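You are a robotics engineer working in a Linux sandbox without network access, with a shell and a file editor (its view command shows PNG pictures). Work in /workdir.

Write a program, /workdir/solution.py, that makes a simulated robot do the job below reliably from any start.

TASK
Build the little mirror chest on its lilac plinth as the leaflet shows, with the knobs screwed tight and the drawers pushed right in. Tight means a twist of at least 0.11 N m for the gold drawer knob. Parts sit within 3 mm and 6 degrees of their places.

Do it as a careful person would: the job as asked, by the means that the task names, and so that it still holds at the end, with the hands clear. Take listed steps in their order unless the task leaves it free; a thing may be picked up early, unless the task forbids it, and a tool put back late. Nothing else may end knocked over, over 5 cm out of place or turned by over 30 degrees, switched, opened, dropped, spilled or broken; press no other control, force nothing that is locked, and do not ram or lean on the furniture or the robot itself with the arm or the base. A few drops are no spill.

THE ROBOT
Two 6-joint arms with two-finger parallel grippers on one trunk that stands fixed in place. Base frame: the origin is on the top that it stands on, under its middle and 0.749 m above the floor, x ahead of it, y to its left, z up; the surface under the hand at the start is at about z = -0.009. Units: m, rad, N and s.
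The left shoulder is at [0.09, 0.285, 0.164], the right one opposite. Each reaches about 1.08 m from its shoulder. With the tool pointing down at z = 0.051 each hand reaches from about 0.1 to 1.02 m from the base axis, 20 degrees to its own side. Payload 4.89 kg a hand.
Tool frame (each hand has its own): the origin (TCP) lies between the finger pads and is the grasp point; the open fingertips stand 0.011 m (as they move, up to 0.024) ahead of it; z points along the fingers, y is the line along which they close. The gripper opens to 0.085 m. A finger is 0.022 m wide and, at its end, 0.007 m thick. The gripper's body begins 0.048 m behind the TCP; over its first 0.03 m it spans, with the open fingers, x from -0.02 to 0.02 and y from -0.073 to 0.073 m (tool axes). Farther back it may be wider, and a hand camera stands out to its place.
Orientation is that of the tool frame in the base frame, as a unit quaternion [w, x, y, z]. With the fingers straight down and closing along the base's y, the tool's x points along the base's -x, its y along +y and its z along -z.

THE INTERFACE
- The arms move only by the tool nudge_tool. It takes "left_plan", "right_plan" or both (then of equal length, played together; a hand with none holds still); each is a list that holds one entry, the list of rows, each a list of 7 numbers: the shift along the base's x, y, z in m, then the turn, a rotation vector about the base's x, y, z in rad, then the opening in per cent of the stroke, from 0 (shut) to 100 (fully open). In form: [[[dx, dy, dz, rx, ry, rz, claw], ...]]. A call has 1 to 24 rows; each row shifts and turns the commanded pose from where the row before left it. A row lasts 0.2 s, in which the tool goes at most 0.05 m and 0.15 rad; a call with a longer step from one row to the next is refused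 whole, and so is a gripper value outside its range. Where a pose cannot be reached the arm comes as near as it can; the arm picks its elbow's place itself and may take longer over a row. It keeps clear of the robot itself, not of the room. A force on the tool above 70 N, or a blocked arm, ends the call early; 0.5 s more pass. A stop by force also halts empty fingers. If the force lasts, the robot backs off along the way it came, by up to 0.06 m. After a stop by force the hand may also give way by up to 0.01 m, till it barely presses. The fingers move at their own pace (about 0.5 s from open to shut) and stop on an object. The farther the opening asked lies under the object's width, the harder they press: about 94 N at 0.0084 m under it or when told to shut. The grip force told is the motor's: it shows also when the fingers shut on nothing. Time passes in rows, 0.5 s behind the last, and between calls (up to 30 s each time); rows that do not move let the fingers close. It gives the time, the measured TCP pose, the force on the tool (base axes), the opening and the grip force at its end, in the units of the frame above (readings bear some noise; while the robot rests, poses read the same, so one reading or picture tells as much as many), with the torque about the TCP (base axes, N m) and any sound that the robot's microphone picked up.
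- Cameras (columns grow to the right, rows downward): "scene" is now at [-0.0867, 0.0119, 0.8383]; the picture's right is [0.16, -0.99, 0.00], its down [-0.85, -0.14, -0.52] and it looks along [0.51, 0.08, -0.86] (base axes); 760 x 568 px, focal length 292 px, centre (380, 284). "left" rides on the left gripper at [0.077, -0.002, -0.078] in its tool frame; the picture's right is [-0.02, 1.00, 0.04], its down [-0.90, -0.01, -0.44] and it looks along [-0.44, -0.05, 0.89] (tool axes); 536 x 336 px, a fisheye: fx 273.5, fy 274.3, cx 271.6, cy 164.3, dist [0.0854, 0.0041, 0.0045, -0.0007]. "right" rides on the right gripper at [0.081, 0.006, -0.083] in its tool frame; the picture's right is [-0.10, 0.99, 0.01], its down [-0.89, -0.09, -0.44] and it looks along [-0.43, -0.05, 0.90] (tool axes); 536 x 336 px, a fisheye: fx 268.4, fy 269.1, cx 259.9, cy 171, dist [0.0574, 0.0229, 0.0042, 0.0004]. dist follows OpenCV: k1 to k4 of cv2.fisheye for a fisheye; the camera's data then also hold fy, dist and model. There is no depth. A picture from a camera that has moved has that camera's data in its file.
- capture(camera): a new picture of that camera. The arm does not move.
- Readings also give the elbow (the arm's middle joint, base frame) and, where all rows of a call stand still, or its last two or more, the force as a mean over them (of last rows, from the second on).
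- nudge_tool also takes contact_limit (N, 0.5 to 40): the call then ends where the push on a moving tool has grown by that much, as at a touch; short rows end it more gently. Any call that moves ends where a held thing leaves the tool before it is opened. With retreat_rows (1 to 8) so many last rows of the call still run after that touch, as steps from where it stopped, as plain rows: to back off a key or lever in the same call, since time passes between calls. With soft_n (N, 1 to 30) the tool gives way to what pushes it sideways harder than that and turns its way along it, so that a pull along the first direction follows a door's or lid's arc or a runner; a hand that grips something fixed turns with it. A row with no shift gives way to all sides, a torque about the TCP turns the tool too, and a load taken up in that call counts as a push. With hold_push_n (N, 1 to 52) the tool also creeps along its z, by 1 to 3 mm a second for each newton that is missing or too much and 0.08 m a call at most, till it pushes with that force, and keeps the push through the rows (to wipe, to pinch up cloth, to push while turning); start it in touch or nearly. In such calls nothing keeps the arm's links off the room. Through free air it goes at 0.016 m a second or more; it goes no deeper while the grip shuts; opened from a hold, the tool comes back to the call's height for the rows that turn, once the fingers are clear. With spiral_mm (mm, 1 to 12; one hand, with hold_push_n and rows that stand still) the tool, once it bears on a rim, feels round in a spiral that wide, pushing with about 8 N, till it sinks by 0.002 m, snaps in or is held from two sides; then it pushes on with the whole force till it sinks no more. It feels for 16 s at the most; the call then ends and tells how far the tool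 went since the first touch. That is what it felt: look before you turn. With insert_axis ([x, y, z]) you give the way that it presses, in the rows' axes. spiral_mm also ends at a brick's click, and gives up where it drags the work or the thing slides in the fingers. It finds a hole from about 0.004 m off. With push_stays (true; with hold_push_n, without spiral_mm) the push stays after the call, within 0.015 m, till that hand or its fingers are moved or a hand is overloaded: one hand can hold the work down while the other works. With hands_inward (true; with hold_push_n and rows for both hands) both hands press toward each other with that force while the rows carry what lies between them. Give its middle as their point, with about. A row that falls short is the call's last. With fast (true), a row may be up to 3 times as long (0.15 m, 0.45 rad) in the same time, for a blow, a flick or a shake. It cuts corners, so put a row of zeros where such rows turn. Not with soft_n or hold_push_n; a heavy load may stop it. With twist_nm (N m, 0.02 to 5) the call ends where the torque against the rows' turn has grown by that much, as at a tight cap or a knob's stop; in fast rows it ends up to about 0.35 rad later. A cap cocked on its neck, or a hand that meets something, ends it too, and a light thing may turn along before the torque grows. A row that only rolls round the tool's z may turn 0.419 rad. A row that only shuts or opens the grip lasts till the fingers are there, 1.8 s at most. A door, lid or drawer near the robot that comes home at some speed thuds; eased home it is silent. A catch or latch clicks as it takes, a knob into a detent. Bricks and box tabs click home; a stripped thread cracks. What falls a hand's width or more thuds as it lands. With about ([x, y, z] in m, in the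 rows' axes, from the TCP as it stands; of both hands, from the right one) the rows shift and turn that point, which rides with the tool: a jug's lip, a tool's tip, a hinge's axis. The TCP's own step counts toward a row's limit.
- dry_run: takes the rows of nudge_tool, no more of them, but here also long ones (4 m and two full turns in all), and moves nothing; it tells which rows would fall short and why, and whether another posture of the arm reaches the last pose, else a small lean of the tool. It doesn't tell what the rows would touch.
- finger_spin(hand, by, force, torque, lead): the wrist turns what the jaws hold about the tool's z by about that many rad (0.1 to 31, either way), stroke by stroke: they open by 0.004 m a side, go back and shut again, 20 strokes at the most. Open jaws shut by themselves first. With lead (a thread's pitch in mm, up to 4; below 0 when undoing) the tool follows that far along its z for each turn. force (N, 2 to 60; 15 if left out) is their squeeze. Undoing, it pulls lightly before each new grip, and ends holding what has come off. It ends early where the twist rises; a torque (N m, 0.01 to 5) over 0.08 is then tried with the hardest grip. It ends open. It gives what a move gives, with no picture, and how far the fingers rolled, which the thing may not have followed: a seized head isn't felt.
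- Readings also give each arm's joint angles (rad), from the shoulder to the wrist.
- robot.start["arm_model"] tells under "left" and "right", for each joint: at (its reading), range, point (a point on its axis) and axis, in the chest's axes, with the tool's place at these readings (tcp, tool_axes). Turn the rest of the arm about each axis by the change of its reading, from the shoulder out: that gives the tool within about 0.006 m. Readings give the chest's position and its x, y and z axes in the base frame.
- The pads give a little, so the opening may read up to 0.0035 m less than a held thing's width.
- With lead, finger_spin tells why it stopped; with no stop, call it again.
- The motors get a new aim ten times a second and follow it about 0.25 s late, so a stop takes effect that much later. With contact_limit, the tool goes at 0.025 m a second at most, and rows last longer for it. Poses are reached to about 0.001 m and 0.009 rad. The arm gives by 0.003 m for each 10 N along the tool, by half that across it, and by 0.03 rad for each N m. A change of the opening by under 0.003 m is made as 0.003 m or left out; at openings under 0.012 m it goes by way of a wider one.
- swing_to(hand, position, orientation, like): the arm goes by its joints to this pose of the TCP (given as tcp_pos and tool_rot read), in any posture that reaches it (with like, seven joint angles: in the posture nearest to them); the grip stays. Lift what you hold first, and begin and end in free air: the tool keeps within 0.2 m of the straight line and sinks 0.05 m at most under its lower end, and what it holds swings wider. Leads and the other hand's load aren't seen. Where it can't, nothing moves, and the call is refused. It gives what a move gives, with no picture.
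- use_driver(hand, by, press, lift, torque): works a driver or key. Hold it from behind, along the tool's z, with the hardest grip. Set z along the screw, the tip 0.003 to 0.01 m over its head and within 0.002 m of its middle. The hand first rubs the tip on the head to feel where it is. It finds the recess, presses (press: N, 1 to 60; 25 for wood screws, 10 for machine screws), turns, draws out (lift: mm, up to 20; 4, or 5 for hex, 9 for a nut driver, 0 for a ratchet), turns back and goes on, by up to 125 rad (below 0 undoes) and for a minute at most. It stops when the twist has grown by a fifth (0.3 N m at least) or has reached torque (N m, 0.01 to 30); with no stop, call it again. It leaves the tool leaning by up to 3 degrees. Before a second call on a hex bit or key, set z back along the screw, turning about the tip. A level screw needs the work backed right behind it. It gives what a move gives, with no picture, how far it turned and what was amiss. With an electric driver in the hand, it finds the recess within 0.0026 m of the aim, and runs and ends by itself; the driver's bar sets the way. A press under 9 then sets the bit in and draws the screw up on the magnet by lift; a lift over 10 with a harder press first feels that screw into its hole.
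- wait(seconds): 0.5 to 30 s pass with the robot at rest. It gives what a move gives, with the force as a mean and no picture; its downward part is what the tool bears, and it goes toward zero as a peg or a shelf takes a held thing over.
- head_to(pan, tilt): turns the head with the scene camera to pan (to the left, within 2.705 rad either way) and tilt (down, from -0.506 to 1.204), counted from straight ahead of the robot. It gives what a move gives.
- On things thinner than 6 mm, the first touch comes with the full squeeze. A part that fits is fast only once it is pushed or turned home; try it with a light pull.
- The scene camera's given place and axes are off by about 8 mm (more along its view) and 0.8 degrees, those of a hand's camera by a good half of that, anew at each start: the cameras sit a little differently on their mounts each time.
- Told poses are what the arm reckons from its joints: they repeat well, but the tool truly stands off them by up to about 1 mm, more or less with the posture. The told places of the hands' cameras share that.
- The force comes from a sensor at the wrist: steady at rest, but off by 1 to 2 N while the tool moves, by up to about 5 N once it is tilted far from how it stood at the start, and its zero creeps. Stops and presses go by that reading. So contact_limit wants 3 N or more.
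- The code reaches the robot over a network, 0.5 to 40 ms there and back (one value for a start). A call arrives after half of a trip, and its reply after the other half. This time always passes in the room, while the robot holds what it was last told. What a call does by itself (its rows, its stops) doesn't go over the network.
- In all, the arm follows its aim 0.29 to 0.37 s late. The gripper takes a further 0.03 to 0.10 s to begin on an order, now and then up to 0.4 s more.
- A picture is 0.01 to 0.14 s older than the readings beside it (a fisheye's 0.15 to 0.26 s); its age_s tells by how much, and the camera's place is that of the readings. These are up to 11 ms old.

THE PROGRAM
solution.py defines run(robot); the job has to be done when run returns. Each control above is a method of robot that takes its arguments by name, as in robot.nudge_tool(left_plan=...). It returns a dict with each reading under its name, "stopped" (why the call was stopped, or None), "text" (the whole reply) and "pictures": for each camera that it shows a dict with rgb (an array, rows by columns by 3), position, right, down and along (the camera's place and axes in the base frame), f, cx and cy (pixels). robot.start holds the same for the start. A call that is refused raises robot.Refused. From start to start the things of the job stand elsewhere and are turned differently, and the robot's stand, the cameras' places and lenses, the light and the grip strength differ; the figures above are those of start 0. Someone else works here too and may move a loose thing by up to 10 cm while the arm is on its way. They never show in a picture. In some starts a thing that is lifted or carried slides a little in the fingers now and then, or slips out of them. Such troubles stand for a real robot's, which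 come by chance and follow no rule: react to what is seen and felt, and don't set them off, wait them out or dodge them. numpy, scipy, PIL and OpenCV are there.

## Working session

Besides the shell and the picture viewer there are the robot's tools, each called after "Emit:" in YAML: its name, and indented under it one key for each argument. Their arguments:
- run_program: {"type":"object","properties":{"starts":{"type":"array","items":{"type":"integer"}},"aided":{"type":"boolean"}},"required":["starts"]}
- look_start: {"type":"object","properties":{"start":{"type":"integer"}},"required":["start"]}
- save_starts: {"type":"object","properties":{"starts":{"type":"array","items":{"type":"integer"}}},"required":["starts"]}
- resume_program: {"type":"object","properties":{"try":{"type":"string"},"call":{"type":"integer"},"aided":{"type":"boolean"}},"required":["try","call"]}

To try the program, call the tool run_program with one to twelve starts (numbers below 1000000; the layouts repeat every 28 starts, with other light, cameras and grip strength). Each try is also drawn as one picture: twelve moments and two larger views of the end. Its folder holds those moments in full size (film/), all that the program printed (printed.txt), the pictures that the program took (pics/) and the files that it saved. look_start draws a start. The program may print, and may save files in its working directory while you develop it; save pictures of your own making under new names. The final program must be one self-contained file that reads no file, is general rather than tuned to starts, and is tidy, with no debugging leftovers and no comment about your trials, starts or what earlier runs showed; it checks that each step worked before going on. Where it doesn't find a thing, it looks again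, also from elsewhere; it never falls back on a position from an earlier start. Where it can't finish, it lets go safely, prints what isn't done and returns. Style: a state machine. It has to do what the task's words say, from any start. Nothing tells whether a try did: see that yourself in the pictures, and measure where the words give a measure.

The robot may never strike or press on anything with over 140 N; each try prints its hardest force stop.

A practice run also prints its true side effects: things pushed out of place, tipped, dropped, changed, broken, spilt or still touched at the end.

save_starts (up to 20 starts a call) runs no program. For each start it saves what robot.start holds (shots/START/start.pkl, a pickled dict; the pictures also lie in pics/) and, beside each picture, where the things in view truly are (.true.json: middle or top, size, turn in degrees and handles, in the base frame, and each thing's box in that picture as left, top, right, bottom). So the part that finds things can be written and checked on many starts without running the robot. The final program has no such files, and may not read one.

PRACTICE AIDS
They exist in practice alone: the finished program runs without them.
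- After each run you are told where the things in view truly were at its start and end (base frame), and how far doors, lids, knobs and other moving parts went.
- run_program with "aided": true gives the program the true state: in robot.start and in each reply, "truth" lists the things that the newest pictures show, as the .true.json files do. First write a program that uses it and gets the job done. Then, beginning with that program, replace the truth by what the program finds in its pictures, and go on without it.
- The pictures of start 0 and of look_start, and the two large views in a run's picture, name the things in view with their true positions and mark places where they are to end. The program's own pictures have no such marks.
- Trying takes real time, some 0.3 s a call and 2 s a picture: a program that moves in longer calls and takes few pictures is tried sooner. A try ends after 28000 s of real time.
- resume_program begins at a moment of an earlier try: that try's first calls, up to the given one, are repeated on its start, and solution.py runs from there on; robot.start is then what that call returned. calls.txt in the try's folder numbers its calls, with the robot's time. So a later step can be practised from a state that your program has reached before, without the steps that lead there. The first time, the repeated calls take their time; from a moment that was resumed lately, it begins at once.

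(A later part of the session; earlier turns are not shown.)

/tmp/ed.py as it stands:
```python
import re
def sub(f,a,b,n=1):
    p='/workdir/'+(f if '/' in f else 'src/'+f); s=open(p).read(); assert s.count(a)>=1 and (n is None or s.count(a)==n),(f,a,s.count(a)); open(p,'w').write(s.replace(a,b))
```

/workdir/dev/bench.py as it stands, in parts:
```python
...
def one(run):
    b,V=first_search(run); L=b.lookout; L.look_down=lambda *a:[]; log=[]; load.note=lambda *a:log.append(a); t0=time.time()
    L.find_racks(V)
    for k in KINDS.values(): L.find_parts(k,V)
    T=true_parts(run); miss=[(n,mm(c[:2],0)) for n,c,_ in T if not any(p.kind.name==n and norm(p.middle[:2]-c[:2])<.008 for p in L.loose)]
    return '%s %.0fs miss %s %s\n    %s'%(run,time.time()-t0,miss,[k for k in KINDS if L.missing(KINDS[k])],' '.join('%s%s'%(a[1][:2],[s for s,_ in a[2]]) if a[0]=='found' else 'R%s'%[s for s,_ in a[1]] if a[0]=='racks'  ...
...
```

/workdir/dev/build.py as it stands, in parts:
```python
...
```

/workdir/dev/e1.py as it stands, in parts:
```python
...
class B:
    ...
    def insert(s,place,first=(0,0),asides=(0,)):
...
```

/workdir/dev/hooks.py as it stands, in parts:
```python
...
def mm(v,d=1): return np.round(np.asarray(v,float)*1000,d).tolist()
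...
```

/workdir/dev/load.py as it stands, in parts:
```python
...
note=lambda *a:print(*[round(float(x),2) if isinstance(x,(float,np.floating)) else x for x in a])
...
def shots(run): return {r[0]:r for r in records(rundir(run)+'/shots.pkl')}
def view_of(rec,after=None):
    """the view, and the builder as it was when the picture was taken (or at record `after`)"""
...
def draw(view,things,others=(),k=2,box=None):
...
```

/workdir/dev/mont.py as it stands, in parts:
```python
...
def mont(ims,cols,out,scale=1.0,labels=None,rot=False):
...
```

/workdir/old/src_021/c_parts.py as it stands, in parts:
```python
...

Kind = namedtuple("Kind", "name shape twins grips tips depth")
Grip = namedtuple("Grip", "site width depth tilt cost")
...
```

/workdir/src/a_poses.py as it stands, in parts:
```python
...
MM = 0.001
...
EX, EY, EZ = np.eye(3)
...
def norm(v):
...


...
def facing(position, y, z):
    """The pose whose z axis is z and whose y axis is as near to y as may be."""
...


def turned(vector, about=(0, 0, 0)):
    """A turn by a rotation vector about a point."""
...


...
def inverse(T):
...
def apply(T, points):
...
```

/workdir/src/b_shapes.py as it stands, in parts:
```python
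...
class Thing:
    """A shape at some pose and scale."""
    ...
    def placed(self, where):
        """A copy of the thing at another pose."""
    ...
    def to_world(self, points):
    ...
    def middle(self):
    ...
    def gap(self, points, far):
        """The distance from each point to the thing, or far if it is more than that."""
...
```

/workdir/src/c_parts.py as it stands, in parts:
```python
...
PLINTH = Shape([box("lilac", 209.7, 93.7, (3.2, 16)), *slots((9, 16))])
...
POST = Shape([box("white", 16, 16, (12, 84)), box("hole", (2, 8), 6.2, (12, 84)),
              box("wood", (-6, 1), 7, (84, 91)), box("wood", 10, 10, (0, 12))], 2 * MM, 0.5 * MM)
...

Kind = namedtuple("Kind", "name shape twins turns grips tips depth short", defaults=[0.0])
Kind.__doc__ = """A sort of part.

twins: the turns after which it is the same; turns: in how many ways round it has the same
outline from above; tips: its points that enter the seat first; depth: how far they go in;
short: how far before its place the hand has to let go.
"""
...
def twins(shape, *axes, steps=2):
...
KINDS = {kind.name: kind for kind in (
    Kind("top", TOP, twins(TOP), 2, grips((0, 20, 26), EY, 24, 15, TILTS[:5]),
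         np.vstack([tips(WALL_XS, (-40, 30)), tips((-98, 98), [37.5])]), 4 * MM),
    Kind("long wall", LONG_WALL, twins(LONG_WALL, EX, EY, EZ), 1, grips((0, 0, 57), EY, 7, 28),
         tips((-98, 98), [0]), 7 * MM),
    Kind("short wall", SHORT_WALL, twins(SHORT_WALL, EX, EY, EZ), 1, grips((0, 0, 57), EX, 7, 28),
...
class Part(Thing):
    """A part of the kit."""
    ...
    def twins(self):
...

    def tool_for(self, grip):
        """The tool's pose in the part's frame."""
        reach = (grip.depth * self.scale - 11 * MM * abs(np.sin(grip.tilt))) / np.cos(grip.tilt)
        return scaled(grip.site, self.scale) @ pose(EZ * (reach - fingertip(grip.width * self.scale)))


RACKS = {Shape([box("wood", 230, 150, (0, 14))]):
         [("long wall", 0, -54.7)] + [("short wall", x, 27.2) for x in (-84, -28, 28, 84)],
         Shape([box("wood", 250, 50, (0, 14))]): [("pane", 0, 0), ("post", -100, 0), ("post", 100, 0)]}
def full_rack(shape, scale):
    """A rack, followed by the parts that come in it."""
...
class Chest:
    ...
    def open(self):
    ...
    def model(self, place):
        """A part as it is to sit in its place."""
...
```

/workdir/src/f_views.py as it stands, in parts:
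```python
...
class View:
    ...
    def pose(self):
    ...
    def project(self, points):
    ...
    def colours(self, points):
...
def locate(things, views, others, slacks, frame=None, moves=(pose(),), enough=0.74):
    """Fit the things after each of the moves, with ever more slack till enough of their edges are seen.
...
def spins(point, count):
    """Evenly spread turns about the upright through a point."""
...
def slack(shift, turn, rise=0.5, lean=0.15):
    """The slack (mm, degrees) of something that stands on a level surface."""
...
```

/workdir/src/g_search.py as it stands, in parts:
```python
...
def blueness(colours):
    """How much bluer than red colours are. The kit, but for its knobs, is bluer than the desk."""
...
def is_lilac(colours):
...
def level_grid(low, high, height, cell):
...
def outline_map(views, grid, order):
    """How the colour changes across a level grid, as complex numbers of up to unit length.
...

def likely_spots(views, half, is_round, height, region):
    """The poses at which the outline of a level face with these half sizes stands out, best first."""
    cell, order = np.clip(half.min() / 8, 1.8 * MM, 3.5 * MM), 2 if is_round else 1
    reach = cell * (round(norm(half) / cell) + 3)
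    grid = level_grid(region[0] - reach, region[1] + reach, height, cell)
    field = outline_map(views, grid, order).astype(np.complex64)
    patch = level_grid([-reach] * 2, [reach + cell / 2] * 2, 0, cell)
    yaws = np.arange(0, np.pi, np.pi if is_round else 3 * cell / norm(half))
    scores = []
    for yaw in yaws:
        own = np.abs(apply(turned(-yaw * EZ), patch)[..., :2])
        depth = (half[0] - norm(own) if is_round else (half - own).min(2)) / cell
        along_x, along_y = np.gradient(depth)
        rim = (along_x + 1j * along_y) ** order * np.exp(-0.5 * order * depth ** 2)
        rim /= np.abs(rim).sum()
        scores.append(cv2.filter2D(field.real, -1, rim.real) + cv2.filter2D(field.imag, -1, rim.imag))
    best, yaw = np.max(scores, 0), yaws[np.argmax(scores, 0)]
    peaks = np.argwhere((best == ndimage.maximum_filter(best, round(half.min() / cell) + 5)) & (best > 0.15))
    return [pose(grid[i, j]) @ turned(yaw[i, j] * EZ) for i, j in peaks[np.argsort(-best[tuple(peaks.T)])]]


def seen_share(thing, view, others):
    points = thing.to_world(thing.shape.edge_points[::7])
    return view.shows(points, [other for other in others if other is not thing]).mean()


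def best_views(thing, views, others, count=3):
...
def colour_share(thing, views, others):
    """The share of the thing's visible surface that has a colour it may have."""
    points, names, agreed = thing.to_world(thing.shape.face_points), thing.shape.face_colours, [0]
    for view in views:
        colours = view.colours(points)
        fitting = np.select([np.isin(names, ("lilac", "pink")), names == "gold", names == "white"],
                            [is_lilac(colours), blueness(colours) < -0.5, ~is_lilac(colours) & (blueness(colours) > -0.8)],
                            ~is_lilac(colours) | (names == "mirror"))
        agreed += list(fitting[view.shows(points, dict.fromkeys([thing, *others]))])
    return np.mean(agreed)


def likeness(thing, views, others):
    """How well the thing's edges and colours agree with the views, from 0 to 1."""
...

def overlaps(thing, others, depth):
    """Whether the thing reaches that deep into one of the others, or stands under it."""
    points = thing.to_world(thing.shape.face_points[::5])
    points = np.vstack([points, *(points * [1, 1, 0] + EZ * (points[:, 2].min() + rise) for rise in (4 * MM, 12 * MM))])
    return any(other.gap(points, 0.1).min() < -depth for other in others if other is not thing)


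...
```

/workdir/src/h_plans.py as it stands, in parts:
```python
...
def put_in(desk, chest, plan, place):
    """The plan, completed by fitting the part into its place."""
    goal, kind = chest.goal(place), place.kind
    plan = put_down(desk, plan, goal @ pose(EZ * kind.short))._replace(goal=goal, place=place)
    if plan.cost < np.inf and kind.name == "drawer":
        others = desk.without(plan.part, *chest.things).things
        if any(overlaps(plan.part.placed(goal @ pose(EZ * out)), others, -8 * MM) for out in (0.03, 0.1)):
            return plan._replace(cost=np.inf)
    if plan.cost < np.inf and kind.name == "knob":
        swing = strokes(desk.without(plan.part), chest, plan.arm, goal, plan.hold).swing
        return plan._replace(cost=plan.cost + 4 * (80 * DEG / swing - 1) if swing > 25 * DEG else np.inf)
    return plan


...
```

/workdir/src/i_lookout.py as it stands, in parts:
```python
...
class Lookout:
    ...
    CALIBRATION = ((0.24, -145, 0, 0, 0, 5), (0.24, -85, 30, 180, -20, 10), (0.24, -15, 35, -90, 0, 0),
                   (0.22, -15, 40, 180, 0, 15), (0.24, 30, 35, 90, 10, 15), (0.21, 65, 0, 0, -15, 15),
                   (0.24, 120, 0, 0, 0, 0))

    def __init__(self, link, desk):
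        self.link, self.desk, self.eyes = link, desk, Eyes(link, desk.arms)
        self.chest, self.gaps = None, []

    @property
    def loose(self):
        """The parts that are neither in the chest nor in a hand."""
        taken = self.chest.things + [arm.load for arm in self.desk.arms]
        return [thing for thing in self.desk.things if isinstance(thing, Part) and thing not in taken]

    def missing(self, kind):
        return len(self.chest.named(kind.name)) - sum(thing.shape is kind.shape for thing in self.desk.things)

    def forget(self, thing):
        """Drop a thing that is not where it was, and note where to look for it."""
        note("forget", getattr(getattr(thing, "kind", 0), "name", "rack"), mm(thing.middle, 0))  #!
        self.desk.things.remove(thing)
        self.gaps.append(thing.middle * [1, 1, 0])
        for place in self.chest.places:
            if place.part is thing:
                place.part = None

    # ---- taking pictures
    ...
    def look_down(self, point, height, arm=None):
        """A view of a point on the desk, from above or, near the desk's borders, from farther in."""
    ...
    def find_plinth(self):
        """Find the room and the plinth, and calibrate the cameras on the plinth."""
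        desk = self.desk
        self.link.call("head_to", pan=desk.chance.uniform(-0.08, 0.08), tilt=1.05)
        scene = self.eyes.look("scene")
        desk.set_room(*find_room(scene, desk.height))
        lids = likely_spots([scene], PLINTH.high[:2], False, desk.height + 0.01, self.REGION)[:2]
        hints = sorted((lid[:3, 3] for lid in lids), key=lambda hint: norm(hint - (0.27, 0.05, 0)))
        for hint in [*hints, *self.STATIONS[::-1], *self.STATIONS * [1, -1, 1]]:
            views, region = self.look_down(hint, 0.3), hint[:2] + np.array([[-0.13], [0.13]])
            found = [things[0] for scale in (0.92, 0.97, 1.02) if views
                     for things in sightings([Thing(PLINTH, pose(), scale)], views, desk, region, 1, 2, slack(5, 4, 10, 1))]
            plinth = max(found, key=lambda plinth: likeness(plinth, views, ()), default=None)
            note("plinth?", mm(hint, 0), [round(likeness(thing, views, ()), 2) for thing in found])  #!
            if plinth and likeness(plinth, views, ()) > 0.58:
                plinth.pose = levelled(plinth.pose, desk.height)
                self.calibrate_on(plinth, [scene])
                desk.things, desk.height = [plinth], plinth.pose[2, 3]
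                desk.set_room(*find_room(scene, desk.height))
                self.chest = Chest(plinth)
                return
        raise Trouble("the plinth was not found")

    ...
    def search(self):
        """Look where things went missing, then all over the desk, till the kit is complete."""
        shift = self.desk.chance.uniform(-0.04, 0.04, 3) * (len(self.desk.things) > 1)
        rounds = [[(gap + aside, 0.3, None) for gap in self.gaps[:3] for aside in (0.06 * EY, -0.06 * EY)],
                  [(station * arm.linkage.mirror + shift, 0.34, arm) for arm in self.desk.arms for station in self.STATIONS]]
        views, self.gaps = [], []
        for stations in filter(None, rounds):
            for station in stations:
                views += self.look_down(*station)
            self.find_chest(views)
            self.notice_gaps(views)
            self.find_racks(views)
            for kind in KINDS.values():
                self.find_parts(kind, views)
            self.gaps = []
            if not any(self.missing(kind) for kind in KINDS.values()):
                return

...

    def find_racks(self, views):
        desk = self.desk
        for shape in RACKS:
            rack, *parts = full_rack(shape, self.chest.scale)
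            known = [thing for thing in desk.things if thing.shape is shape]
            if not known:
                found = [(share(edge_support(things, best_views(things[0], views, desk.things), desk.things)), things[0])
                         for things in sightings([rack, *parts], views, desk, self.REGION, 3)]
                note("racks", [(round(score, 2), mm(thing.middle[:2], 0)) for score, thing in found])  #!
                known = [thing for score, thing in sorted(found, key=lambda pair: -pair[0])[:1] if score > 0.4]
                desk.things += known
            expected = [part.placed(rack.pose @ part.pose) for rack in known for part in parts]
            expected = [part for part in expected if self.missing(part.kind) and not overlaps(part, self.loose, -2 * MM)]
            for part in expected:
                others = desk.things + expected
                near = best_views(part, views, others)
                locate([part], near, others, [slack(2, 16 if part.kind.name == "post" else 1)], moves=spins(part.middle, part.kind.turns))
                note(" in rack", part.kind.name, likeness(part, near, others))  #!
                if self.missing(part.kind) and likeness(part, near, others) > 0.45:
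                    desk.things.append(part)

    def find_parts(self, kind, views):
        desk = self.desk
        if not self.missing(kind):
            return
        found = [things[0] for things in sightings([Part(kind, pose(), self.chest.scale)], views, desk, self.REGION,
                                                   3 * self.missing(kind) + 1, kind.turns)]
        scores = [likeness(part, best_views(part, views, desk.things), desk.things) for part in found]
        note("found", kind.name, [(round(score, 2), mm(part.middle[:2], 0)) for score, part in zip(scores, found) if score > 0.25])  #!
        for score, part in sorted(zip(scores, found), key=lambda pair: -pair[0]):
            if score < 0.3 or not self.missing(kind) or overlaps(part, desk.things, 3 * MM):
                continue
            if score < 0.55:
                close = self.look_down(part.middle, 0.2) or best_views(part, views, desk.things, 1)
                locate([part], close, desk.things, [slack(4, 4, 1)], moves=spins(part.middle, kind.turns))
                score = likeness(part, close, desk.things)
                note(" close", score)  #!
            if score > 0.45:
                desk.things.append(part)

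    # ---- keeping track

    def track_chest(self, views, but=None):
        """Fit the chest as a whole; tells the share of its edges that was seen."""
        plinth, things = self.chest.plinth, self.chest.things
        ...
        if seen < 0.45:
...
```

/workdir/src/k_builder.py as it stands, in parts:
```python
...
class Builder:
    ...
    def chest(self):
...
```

View /workdir/my/v.png

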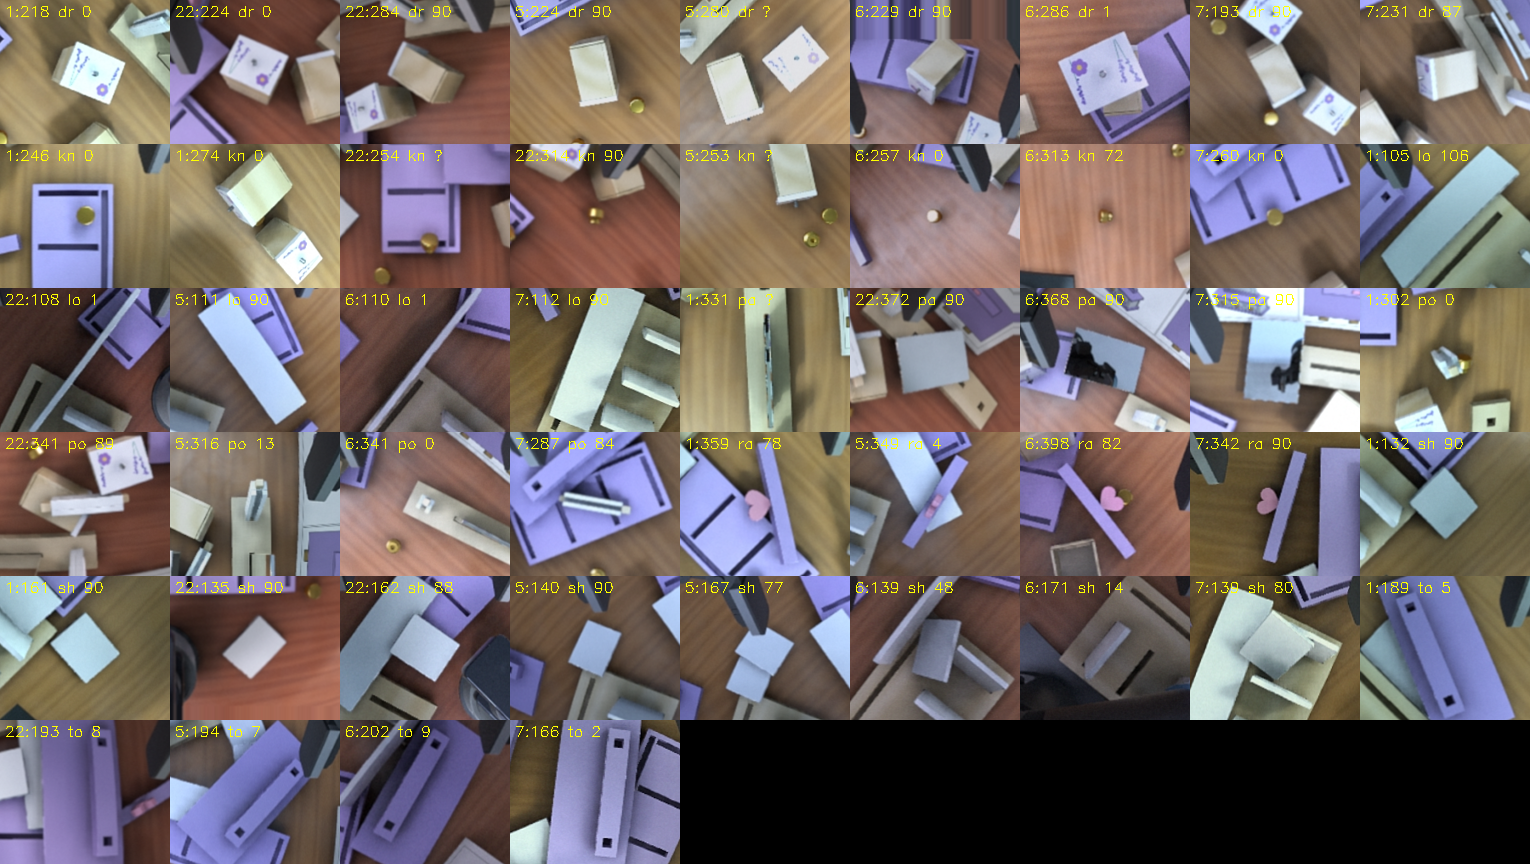

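```bash
cd /workdir && cp -r src /tmp/src_before_fallen && python3 - <<'E'
import sys,re; sys.path.insert(0,'dev')
from ed import sub
s=open('src/g_search.py').read()
i=s.index('def likely_spots'); j=s.index('def seen_share'); k=s.index('def overlaps')
s=s[:i]+'''def likely_spots(views, half, height, region, order=1, is_round=False):
    """How much the outline of a level face with these half sizes stands out, and where; best first."""
    cell = np.clip(half.min() / 8, 1.8 * MM, 3.5 * MM)
    reach = cell * (round(norm(half) / cell) + 3)
    grid = level_grid(region[0] - reach, region[1] + reach, height, cell)
    field = outline_map(views, grid, order).astype(np.complex64)
    patch = level_grid([-reach] * 2, [reach + cell / 2] * 2, 0, cell)
    yaws = np.arange(0, np.pi, np.pi if is_round else min(3 * cell / norm(half), 0.3) / order)
    scores = []
    for yaw in yaws:
        own = np.abs(apply(turned(-yaw * EZ), patch)[..., :2])
        depth = (half[0] - norm(own) if is_round else (half - own).min(2)) / cell
        along_x, along_y = np.gradient(depth)
        rim = (along_x + 1j * along_y) ** order * np.exp(-0.5 * order * depth ** 2)
        rim /= np.abs(rim).sum()
        scores.append(cv2.filter2D(field.real, -1, rim.real) + cv2.filter2D(field.imag, -1, rim.imag))
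    best, yaw = np.max(scores, 0), yaws[np.argmax(scores, 0)]
    peaks = np.argwhere((best == ndimage.maximum_filter(best, round(half.min() / cell) + 5)) & (best > 0.12))
    return [(best[i, j], pose(grid[i, j]) @ turned(yaw[i, j] * EZ)) for i, j in peaks[np.argsort(-best[tuple(peaks.T)])]]


'''+s[j:k]+'''def overlaps(thing, others, depth, beneath=False):
    """Whether the thing, or if asked the room beneath it, reaches that deep into one of the others."""
    points = thing.to_world(np.vstack([thing.shape.face_points[::5], thing.shape.middles[0]]))
    if beneath:
        points = np.vstack([points * [1, 1, share] for share in (1, 0.6, 0.2)])
    return any(other.gap(points, 0.1).min() < -depth or other.shape is thing.shape and norm(other.middle - thing.middle) < 6 * MM
               for other in others if other is not thing)


def guesses(models, views, desk, region, order=1):
    """Copies of a group of things, set where the outline of the first one's main block shows, with a score for each.

    The models lie square to the axes, as they would on a desk at height zero.
    """
    first = models[0].shape.solids[0]
    corners = models[0].to_world(np.array([first.low, first.high]))
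    lid, half = np.r_[corners.mean(0)[:2], corners[:, 2].max()], np.ptp(corners, axis=0)[:2] / 2
    is_round = first.round and np.isclose(*half)
    for score, spot in likely_spots(views, half, desk.height + lid[2], region, 2 if is_round else order, is_round)[:60]:
        things = [model.placed(spot @ pose(-lid) @ model.pose) for model in models]
        if not overlaps(things[0], desk.things + desk.fixtures, 3 * MM):
            yield score, things


def pin_down(things, views, others, freedom=slack(8, 8, 1)):
    """Fit a group of things every way round that has a like outline; tells how well they then agree with the views."""
    first, near = things[0], best_views(things[0], views, others)
    sides = np.sort(first.shape.halves[0][np.abs(first.pose[2, :3]) < 0.7])
    moves = spins(first.to_world(first.shape.middles[0]), 4 if sides[-1] < 1.4 * sides[0] else 2)
    return locate(things, near, others, [freedom], moves=moves) * colour_share(first, near, [*things, *others])


def sightings(models, views, desk, region, tries, freedom=slack(8, 8, 1)):
    """Some guesses where a group of things stands, fitted and scored; best first."""
    found = [(pin_down(things, views, desk.things, freedom), things[0])
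             for _, things in itertools.islice(guesses(models, views, desk, region), tries)]
    return sorted(found, key=lambda pair: -pair[0])


def fallen_sightings(model, views, desk, region):
    """The same for a part that may lie on any of its faces, and on top of other things."""
    ranked = sorted(((score * colour_share(part, views, desk.things), part)
                     for rest in model.rests for rise in (0, 8, 16, 28, 42, 58, 72)
                     for score, (part,) in itertools.islice(
                         guesses([model.placed(pose(EZ * rise * MM) @ rest)], views, desk, region, 2), 5)
                     if rise == 0 or overlaps(part, desk.things, -8 * MM)), key=lambda pair: -pair[0])
    found = []
    for _, part in ranked[:14]:
        pin_down([part], views, desk.things, slack(6, 8, 6, 14))
        locate([part], views, desk.things, [slack(2, 2, 2, 2), slack(5, 12, 5, 22)], enough=0.85)
        found.append((likeness(part, views, desk.things), part))
    return sorted(found, key=lambda pair: -pair[0])
'''
open('src/g_search.py','w').write(s)
sub('g_search.py','''[is_lilac(colours), blueness(colours) < -0.5, ~is''','''[is_lilac(colours), (blueness(colours) < -0.5) | (colours[:, 0] > 0.6), ~is''')
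sub('c_parts.py','''    def tool_for(self, grip):''','''    @property
    def rests(self):
        """The poses in which the part can lie at height zero, the upright one first."""
        ups = []
        for up in (EZ, EX, EY, -EX, -EY, -EZ):
            if all((self.twins[:, :3, :3] @ up @ other).max() < 0.9 for other in ups):
                ups.append(up)
        turns = [inverse(facing((0, 0, 0), np.roll(up, -1), up)) for up in ups]
        return [pose(-EZ * apply(turn, self.shape.cover)[:, 2].min() * self.scale) @ turn for turn in turns]

    def tool_for(self, grip):''')
s=open('src/c_parts.py').read()
s=re.sub(r'(twins\([A-Z_]+[^)]*\)), [124],',r'\1,',s).replace('twins turns grips','twins grips').replace('''turns: in how many ways round it has the same
outline from above; tips: its points that enter the seat first; depth: how far they go in;
short:''','''tips: its points that enter the seat first;
depth: how far they go in; short:''')
open('src/c_parts.py','w').write(s)
sub('h_plans.py','others, -8 * MM) for out','others, -8 * MM, beneath=True) for out')
sub('i_lookout.py','''likely_spots([scene], PLINTH.high[:2], False, desk.height + 0.01, self.REGION)[:2]
        hints = sorted((lid[:3, 3] for lid in lids)''','''likely_spots([scene], PLINTH.high[:2], desk.height + 0.01, self.REGION)[:2]
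        hints = sorted((lid[:3, 3] for _, lid in lids)''')
sub('i_lookout.py','''            found = [things[0] for scale in (0.92, 0.97, 1.02) if views
                     for things in sightings([Thing(PLINTH, pose(), scale)], views, desk, region, 1, 2, slack(5, 4, 10, 1))]
            plinth = max(found, key=lambda plinth: likeness(plinth, views, ()), default=None)
            note("plinth?", mm(hint, 0), [round(likeness(thing, views, ()), 2) for thing in found])  #!
            if plinth and likeness(plinth, views, ()) > 0.58:''','''            found = [pair for scale in (0.92, 0.97, 1.02) if views
                     for pair in sightings([Thing(PLINTH, pose(), scale)], views, desk, region, 1, slack(5, 4, 10, 1))]
            score, plinth = max(found, key=lambda pair: pair[0], default=(0, None))
            note("plinth?", mm(hint, 0), [round(pair[0], 2) for pair in found])  #!
            if score > 0.58:''')
s=open('src/i_lookout.py').read()
i=s.index('    def find_racks'); j=s.index('    # ---- keeping track')
s=s[:i]+'''    def find_racks(self, views):
        desk = self.desk
        for shape in RACKS:
            rack, *parts = full_rack(shape, self.chest.scale)
            known = [thing for thing in desk.things if thing.shape is shape]
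            if not known:
                found = sightings([rack, *(part for part in parts if self.missing(part.kind))], views, desk, self.REGION, 3)
                note("racks", [(round(score, 2), mm(thing.middle[:2], 0)) for score, thing in found])  #!
                known = [thing for score, thing in found[:1] if score > 0.48]
                desk.things += known
            expected = [part.placed(rack.pose @ part.pose) for rack in known for part in parts]
            expected = [part for part in expected if self.missing(part.kind) and not overlaps(part, self.loose, -2 * MM)]
            for part in expected:
                score = pin_down([part], views, desk.things + expected, slack(2, 16 if part.shape is POST else 1))
                note(" in rack", part.kind.name, score)  #!
                if self.missing(part.kind) and score > 0.45:
                    desk.things.append(part)

    def find_parts(self, kind, views):
        """Find parts that stand upright on the desk; a doubtful one is looked at from near by."""
        desk = self.desk
        found = sightings([Part(kind, pose(), self.chest.scale)], views, desk, self.REGION, 3 * self.missing(kind) + 1)
        note("found", kind.name, [(round(score, 2), mm(part.middle[:2], 0)) for score, part in found if score > 0.25])  #!
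        for score, part in found:
            if score < 0.3 or not self.missing(kind) or overlaps(part, desk.things, 3 * MM):
                continue
            if score < 0.55:
                score = pin_down([part], views + self.look_down(part.middle, 0.2), desk.things)
                note(" close", score)  #!
            if score > 0.45:
                desk.things.append(part)

'''+s[j:]
open('src/i_lookout.py','w').write(s)
sub('i_lookout.py','''            for kind in KINDS.values():
                self.find_parts''','''            for kind in filter(self.missing, KINDS.values()):
                self.find_parts''')
sub('dev/bench.py','for k in KINDS.values(): L.find_parts','for k in filter(L.missing,KINDS.values()): L.find_parts')
E
cat > dev/bench2.py <<'E'
"""fallen parts against the truth"""
from load import *
import load,time
from multiprocessing import Pool
CASES=[(run[5:],*c) for run in sorted(glob.glob('runs/029_*')) for c in pickle.load(open(run+'/drops.pkl','rb'))]
def case(c):
    run,name,p,ns,T=c; S=shots(run); b=view_of(S[ns[0]])[1]; return b,[view_of(S[n])[0] for n in ns]
def one(c):
    run,name,p,ns,T=c; b,V=case(c); t0=time.time(); b.desk.things=[t for t in b.desk.things if isinstance(t,Part) or t.shape in RACKS or t.shape is PLINTH or not(T and t.gap(np.array([T[0]['centre']]),1.)[0]<.003)]
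    F=fallen_sightings(Part(KINDS[name],pose(),b.chest.scale),V,b.desk,p[:2]+np.array([[-.15],[.15]]))
    tag='%s:%d %s'%(run.split('start')[1],ns[0],name[:2])
    if not F: return tag+' none',np.zeros((170,200,3),np.uint8)
    s,part=F[0]; err=norm(part.middle[:2]-T[0]['centre'][:2])*1000 if T else -1; nxt=max([0]+[x for x,q in F if norm(q.middle-part.middle)>.008])
    v=V[0]; im=cv2.getRectSubPix(draw(v,[part],(),1),(200,170),tuple(map(float,v.project(part.middle))))
    return '%s %.2f/%.2f e%.0f %.0fs'%(tag,s,nxt,err,time.time()-t0),im
if __name__=='__main__':
    C=sorted([c for c in CASES if len(sys.argv)<2 or c[1][:2] in sys.argv[1:]],key=lambda c:c[1]); R=Pool(2).map(one,C,1); print('; '.join(r[0] for r in R))
    mont([r[1] for r in R],9,'my/v.png',.85,[' '.join(r[0].split()[:3:2])[:12] for r in R],True)
E
python3 dev/bench.py | grep miss; time python3 dev/bench2.py
```

```text
024_start13 16s miss [] []
024_start23 16s miss [] []
024_start4 15s miss [] []
025_start0 16s miss [] []
025_start1 16s miss [] []
025_start12 15s miss [] []
025_start2 17s miss [] []
025_start22 17s miss [] []
025_start3 16s miss [] []
025_start39 15s miss [('top', [657.0, 279.0])] ['top']
025_start41 17s miss [('knob', [181.0, -240.0])] ['knob']
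025_start5 17s miss [] []
025_start6 16s miss [] []
025_start7 15s miss [] []
025_start8 15s miss [] []
1:218 dr 0.82/0.38 e115 17s; 22:224 dr 0.74/0.42 e78 19s; 22:284 dr 0.73/0.63 e238 18s; 5:224 dr 0.78/0.75 e173 19s; 5:280 dr 0.76/0.68 e-1 19s; 6:229 dr 0.61/0.47 e1 18s; 6:286 dr 0.74/0.37 e0 17s; 7:193 dr 0.67/0.64 e1 19s; 7:231 dr 0.74/0.62 e1 19s; 1:246 kn 0.44/0.28 e1 8s; 1:274 kn 0.31/0.23 e3 7s; 22:254 kn 0.42/0.41 e-1 7s; 22:314 kn 0.47/0.45 e74 7s; 5:253 kn 0.73/0.24 e-1 7s; 6:257 kn 0.70/0.61 e199 8s; 6:313 kn 0.64/0.54 e143 8s; 7:260 kn 0.46/0.34 e0 6s; 1:105 lo 0.80/0.33 e0 21s; 22:108 lo 0.87/0.74 e1 20s; 5:111 lo 0.81/0.56 e1 15s; 6:110 lo 0.70/0.65 e0 18s; 7:112 lo 0.83/0.66 e2 16s; 1:331 pa 0.69/0.55 e-1 11s; 22:372 pa 0.41/0.40 e206 11s; 6:368 pa 0.70/0.41 e1 11s; 7:315 pa 0.66/0.43 e140 11s; 1:302 po 0.80/0.33 e0 17s; 22:341 po 0.70/0.43 e0 17s; 5:316 po 0.69/0.49 e101 15s; 6:341 po 0.30/0.29 e110 16s; 7:287 po 0.78/0.45 e0 14s; 1:359 ra 0.79/0.49 e0 21s; 5:349 ra 0.80/0.74 e1 18s; 6:398 ra 0.86/0.45 e1 20s; 7:342 ra 0.80/0.51 e1 19s; 1:132 sh 0.79/0.67 e0 12s; 1:161 sh 0.84/0.77 e104 12s; 22:135 sh 0.63/0.41 e0 12s; 22:162 sh 0.61/0.52 e190 11s; 5:140 sh 0.79/0.63 e0 12s; 5:167 sh 0.75/0.63 e1 11s; 6:139 sh 0.47/0.36 e90 11s; 6:171 sh 0.50/0.45 e162 10s; 7:139 sh 0.65/0.63 e237 10s; 1:189 to 0.79/0.31 e1 43s; 22:193 to 0.71/0.22 e0 44s; 5:194 to 0.78/0.21 e1 37s; 6:202 to 0.82/0.42 e1 40s; 7:166 to 0.88/0.43 e1 37s
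real	7m3.198s
user	13m19.794s
sys	0m5.383s
```

View /workdir/my/v.png

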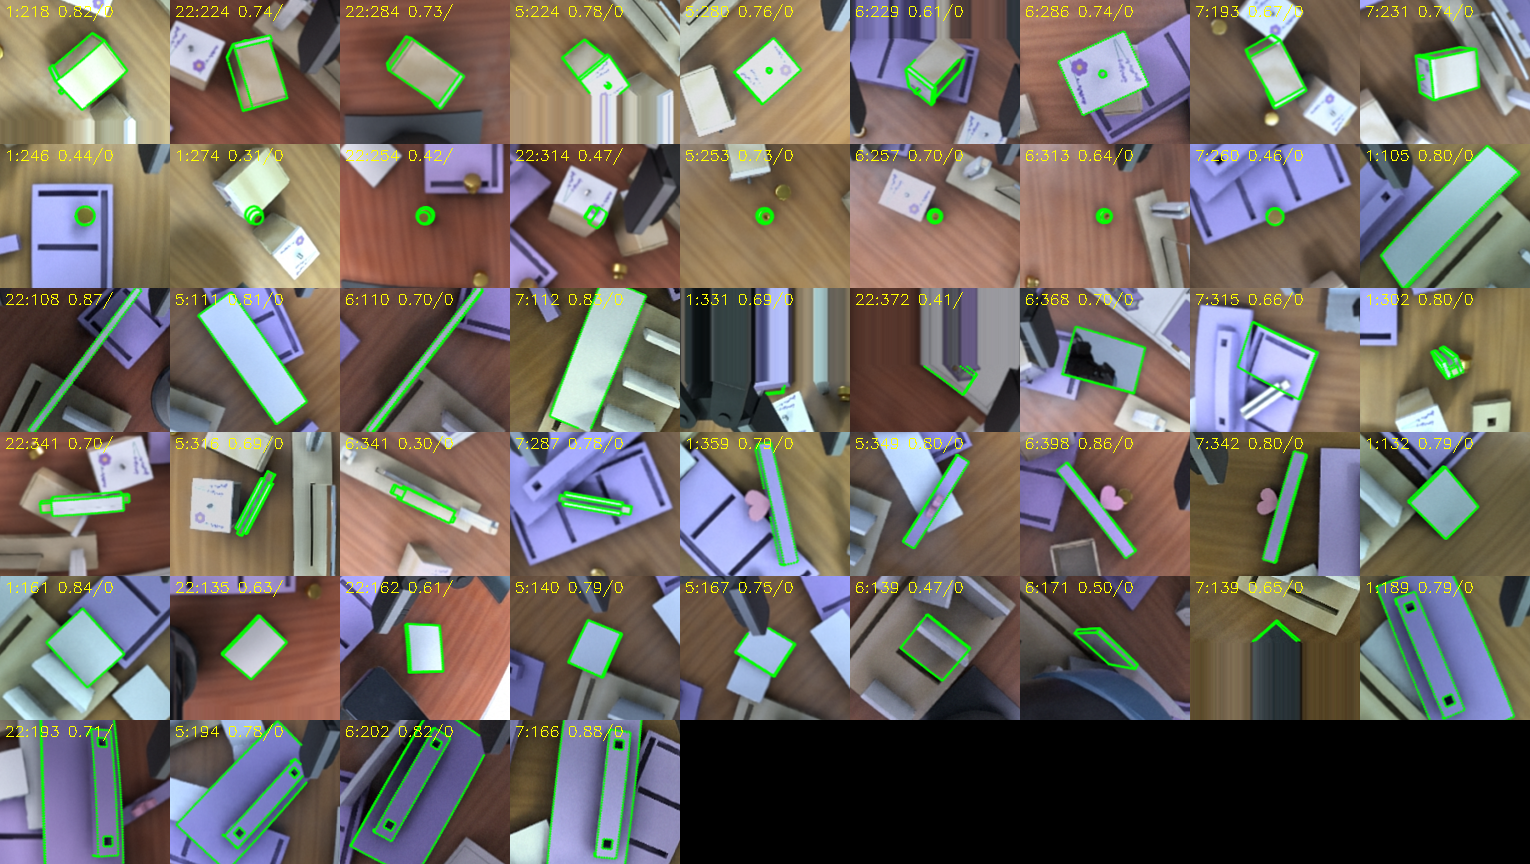

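```bash
cd /workdir && cat > /tmp/a.py <<'E'
import sys; sys.path.insert(0,'/workdir/dev')
from load import *
ims=[];C=[]
for run in sorted(glob.glob('runs/02[45]_*')):
    ns=[int(l.split()[1][1:]) for l in open(run+'/log.txt') if ' part knob' in l and float(l.split()[4])>.3][:2]
    S=ns and shots(run[5:])
    for n in ns:
        v,b=view_of(S[n]); k=b.job.part; locate([k],[v],[],[slack(3,3,1,.7)]); C.append((k.pose,k.scale,run[5:],n))
        u=np.round(v.project(k.middle)).astype(int)
        if len(ims)<20 and n==ns[0]: ims+=[draw(v,T,(),4,(u[0]-22,u[1]-22,44,44)) for T in([],[k])]
S=shots('029_start6'); v,b=view_of(S[316])
for run,n,p in(('029_start22',314,(.252,-.238,.005)),('029_start6',313,(.211,-.218,.002))):
    S=shots(run)
    for m in [x for x in sorted(S) if x>=n][:2]:
        v,b=view_of(S[m]); u=np.round(v.project(np.array(p))).astype(int); ims.append(draw(v,[],(),4,(u[0]-22,u[1]-22,44,44)))
pickle.dump(C,open('/tmp/knobs.pkl','wb')); mont(ims,8,'my/v.png',1,None,True)
E
python3 /tmp/a.py
```

```text
(no output)
```

View /workdir/my/v.png

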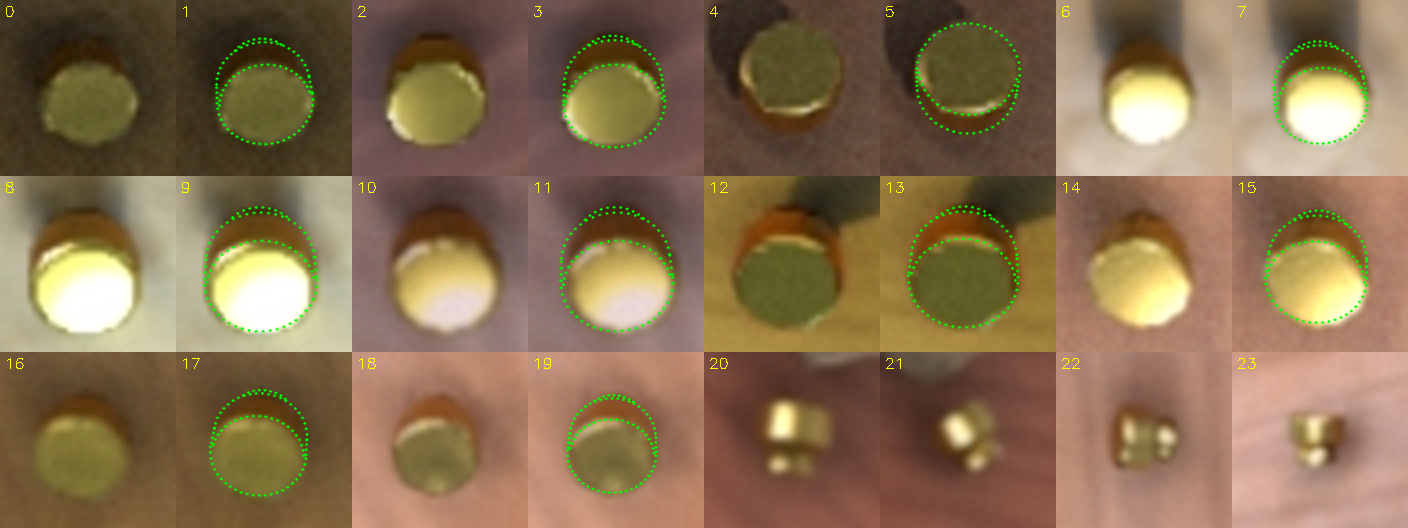

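```bash
cd /workdir; wc -l src/*.py; ls dev
```

```text
   113 src/a_poses.py
   211 src/b_shapes.py
   173 src/c_parts.py
   207 src/d_arm.py
   170 src/e_desk.py
   280 src/f_views.py
   186 src/g_search.py
   247 src/h_plans.py
   293 src/i_lookout.py
   391 src/j_skills.py
   198 src/k_builder.py
  2469 total
ba.py
base0.py
bench.py
bench2.py
build.py
cam0.py
collect.py
core0.py
dims.py
e1.py
e2.py
e3.py
e4.py
e5.py
ed.py
exp0.py
fake.py
fakeres.py
fakes.sh
hooks.py
kin_test.py
knobs.py
lib.py
load.py
meas1.py
meas2.py
meas3.py
meas4.py
mont.py
ortho.py
plot.py
q.py
show.py
sum.py
t_cal.py
t_cal2.py
t_col.py
t_dry.py
t_load.py
t_room.py
top.py
w.py
whynot.py
x.py
```

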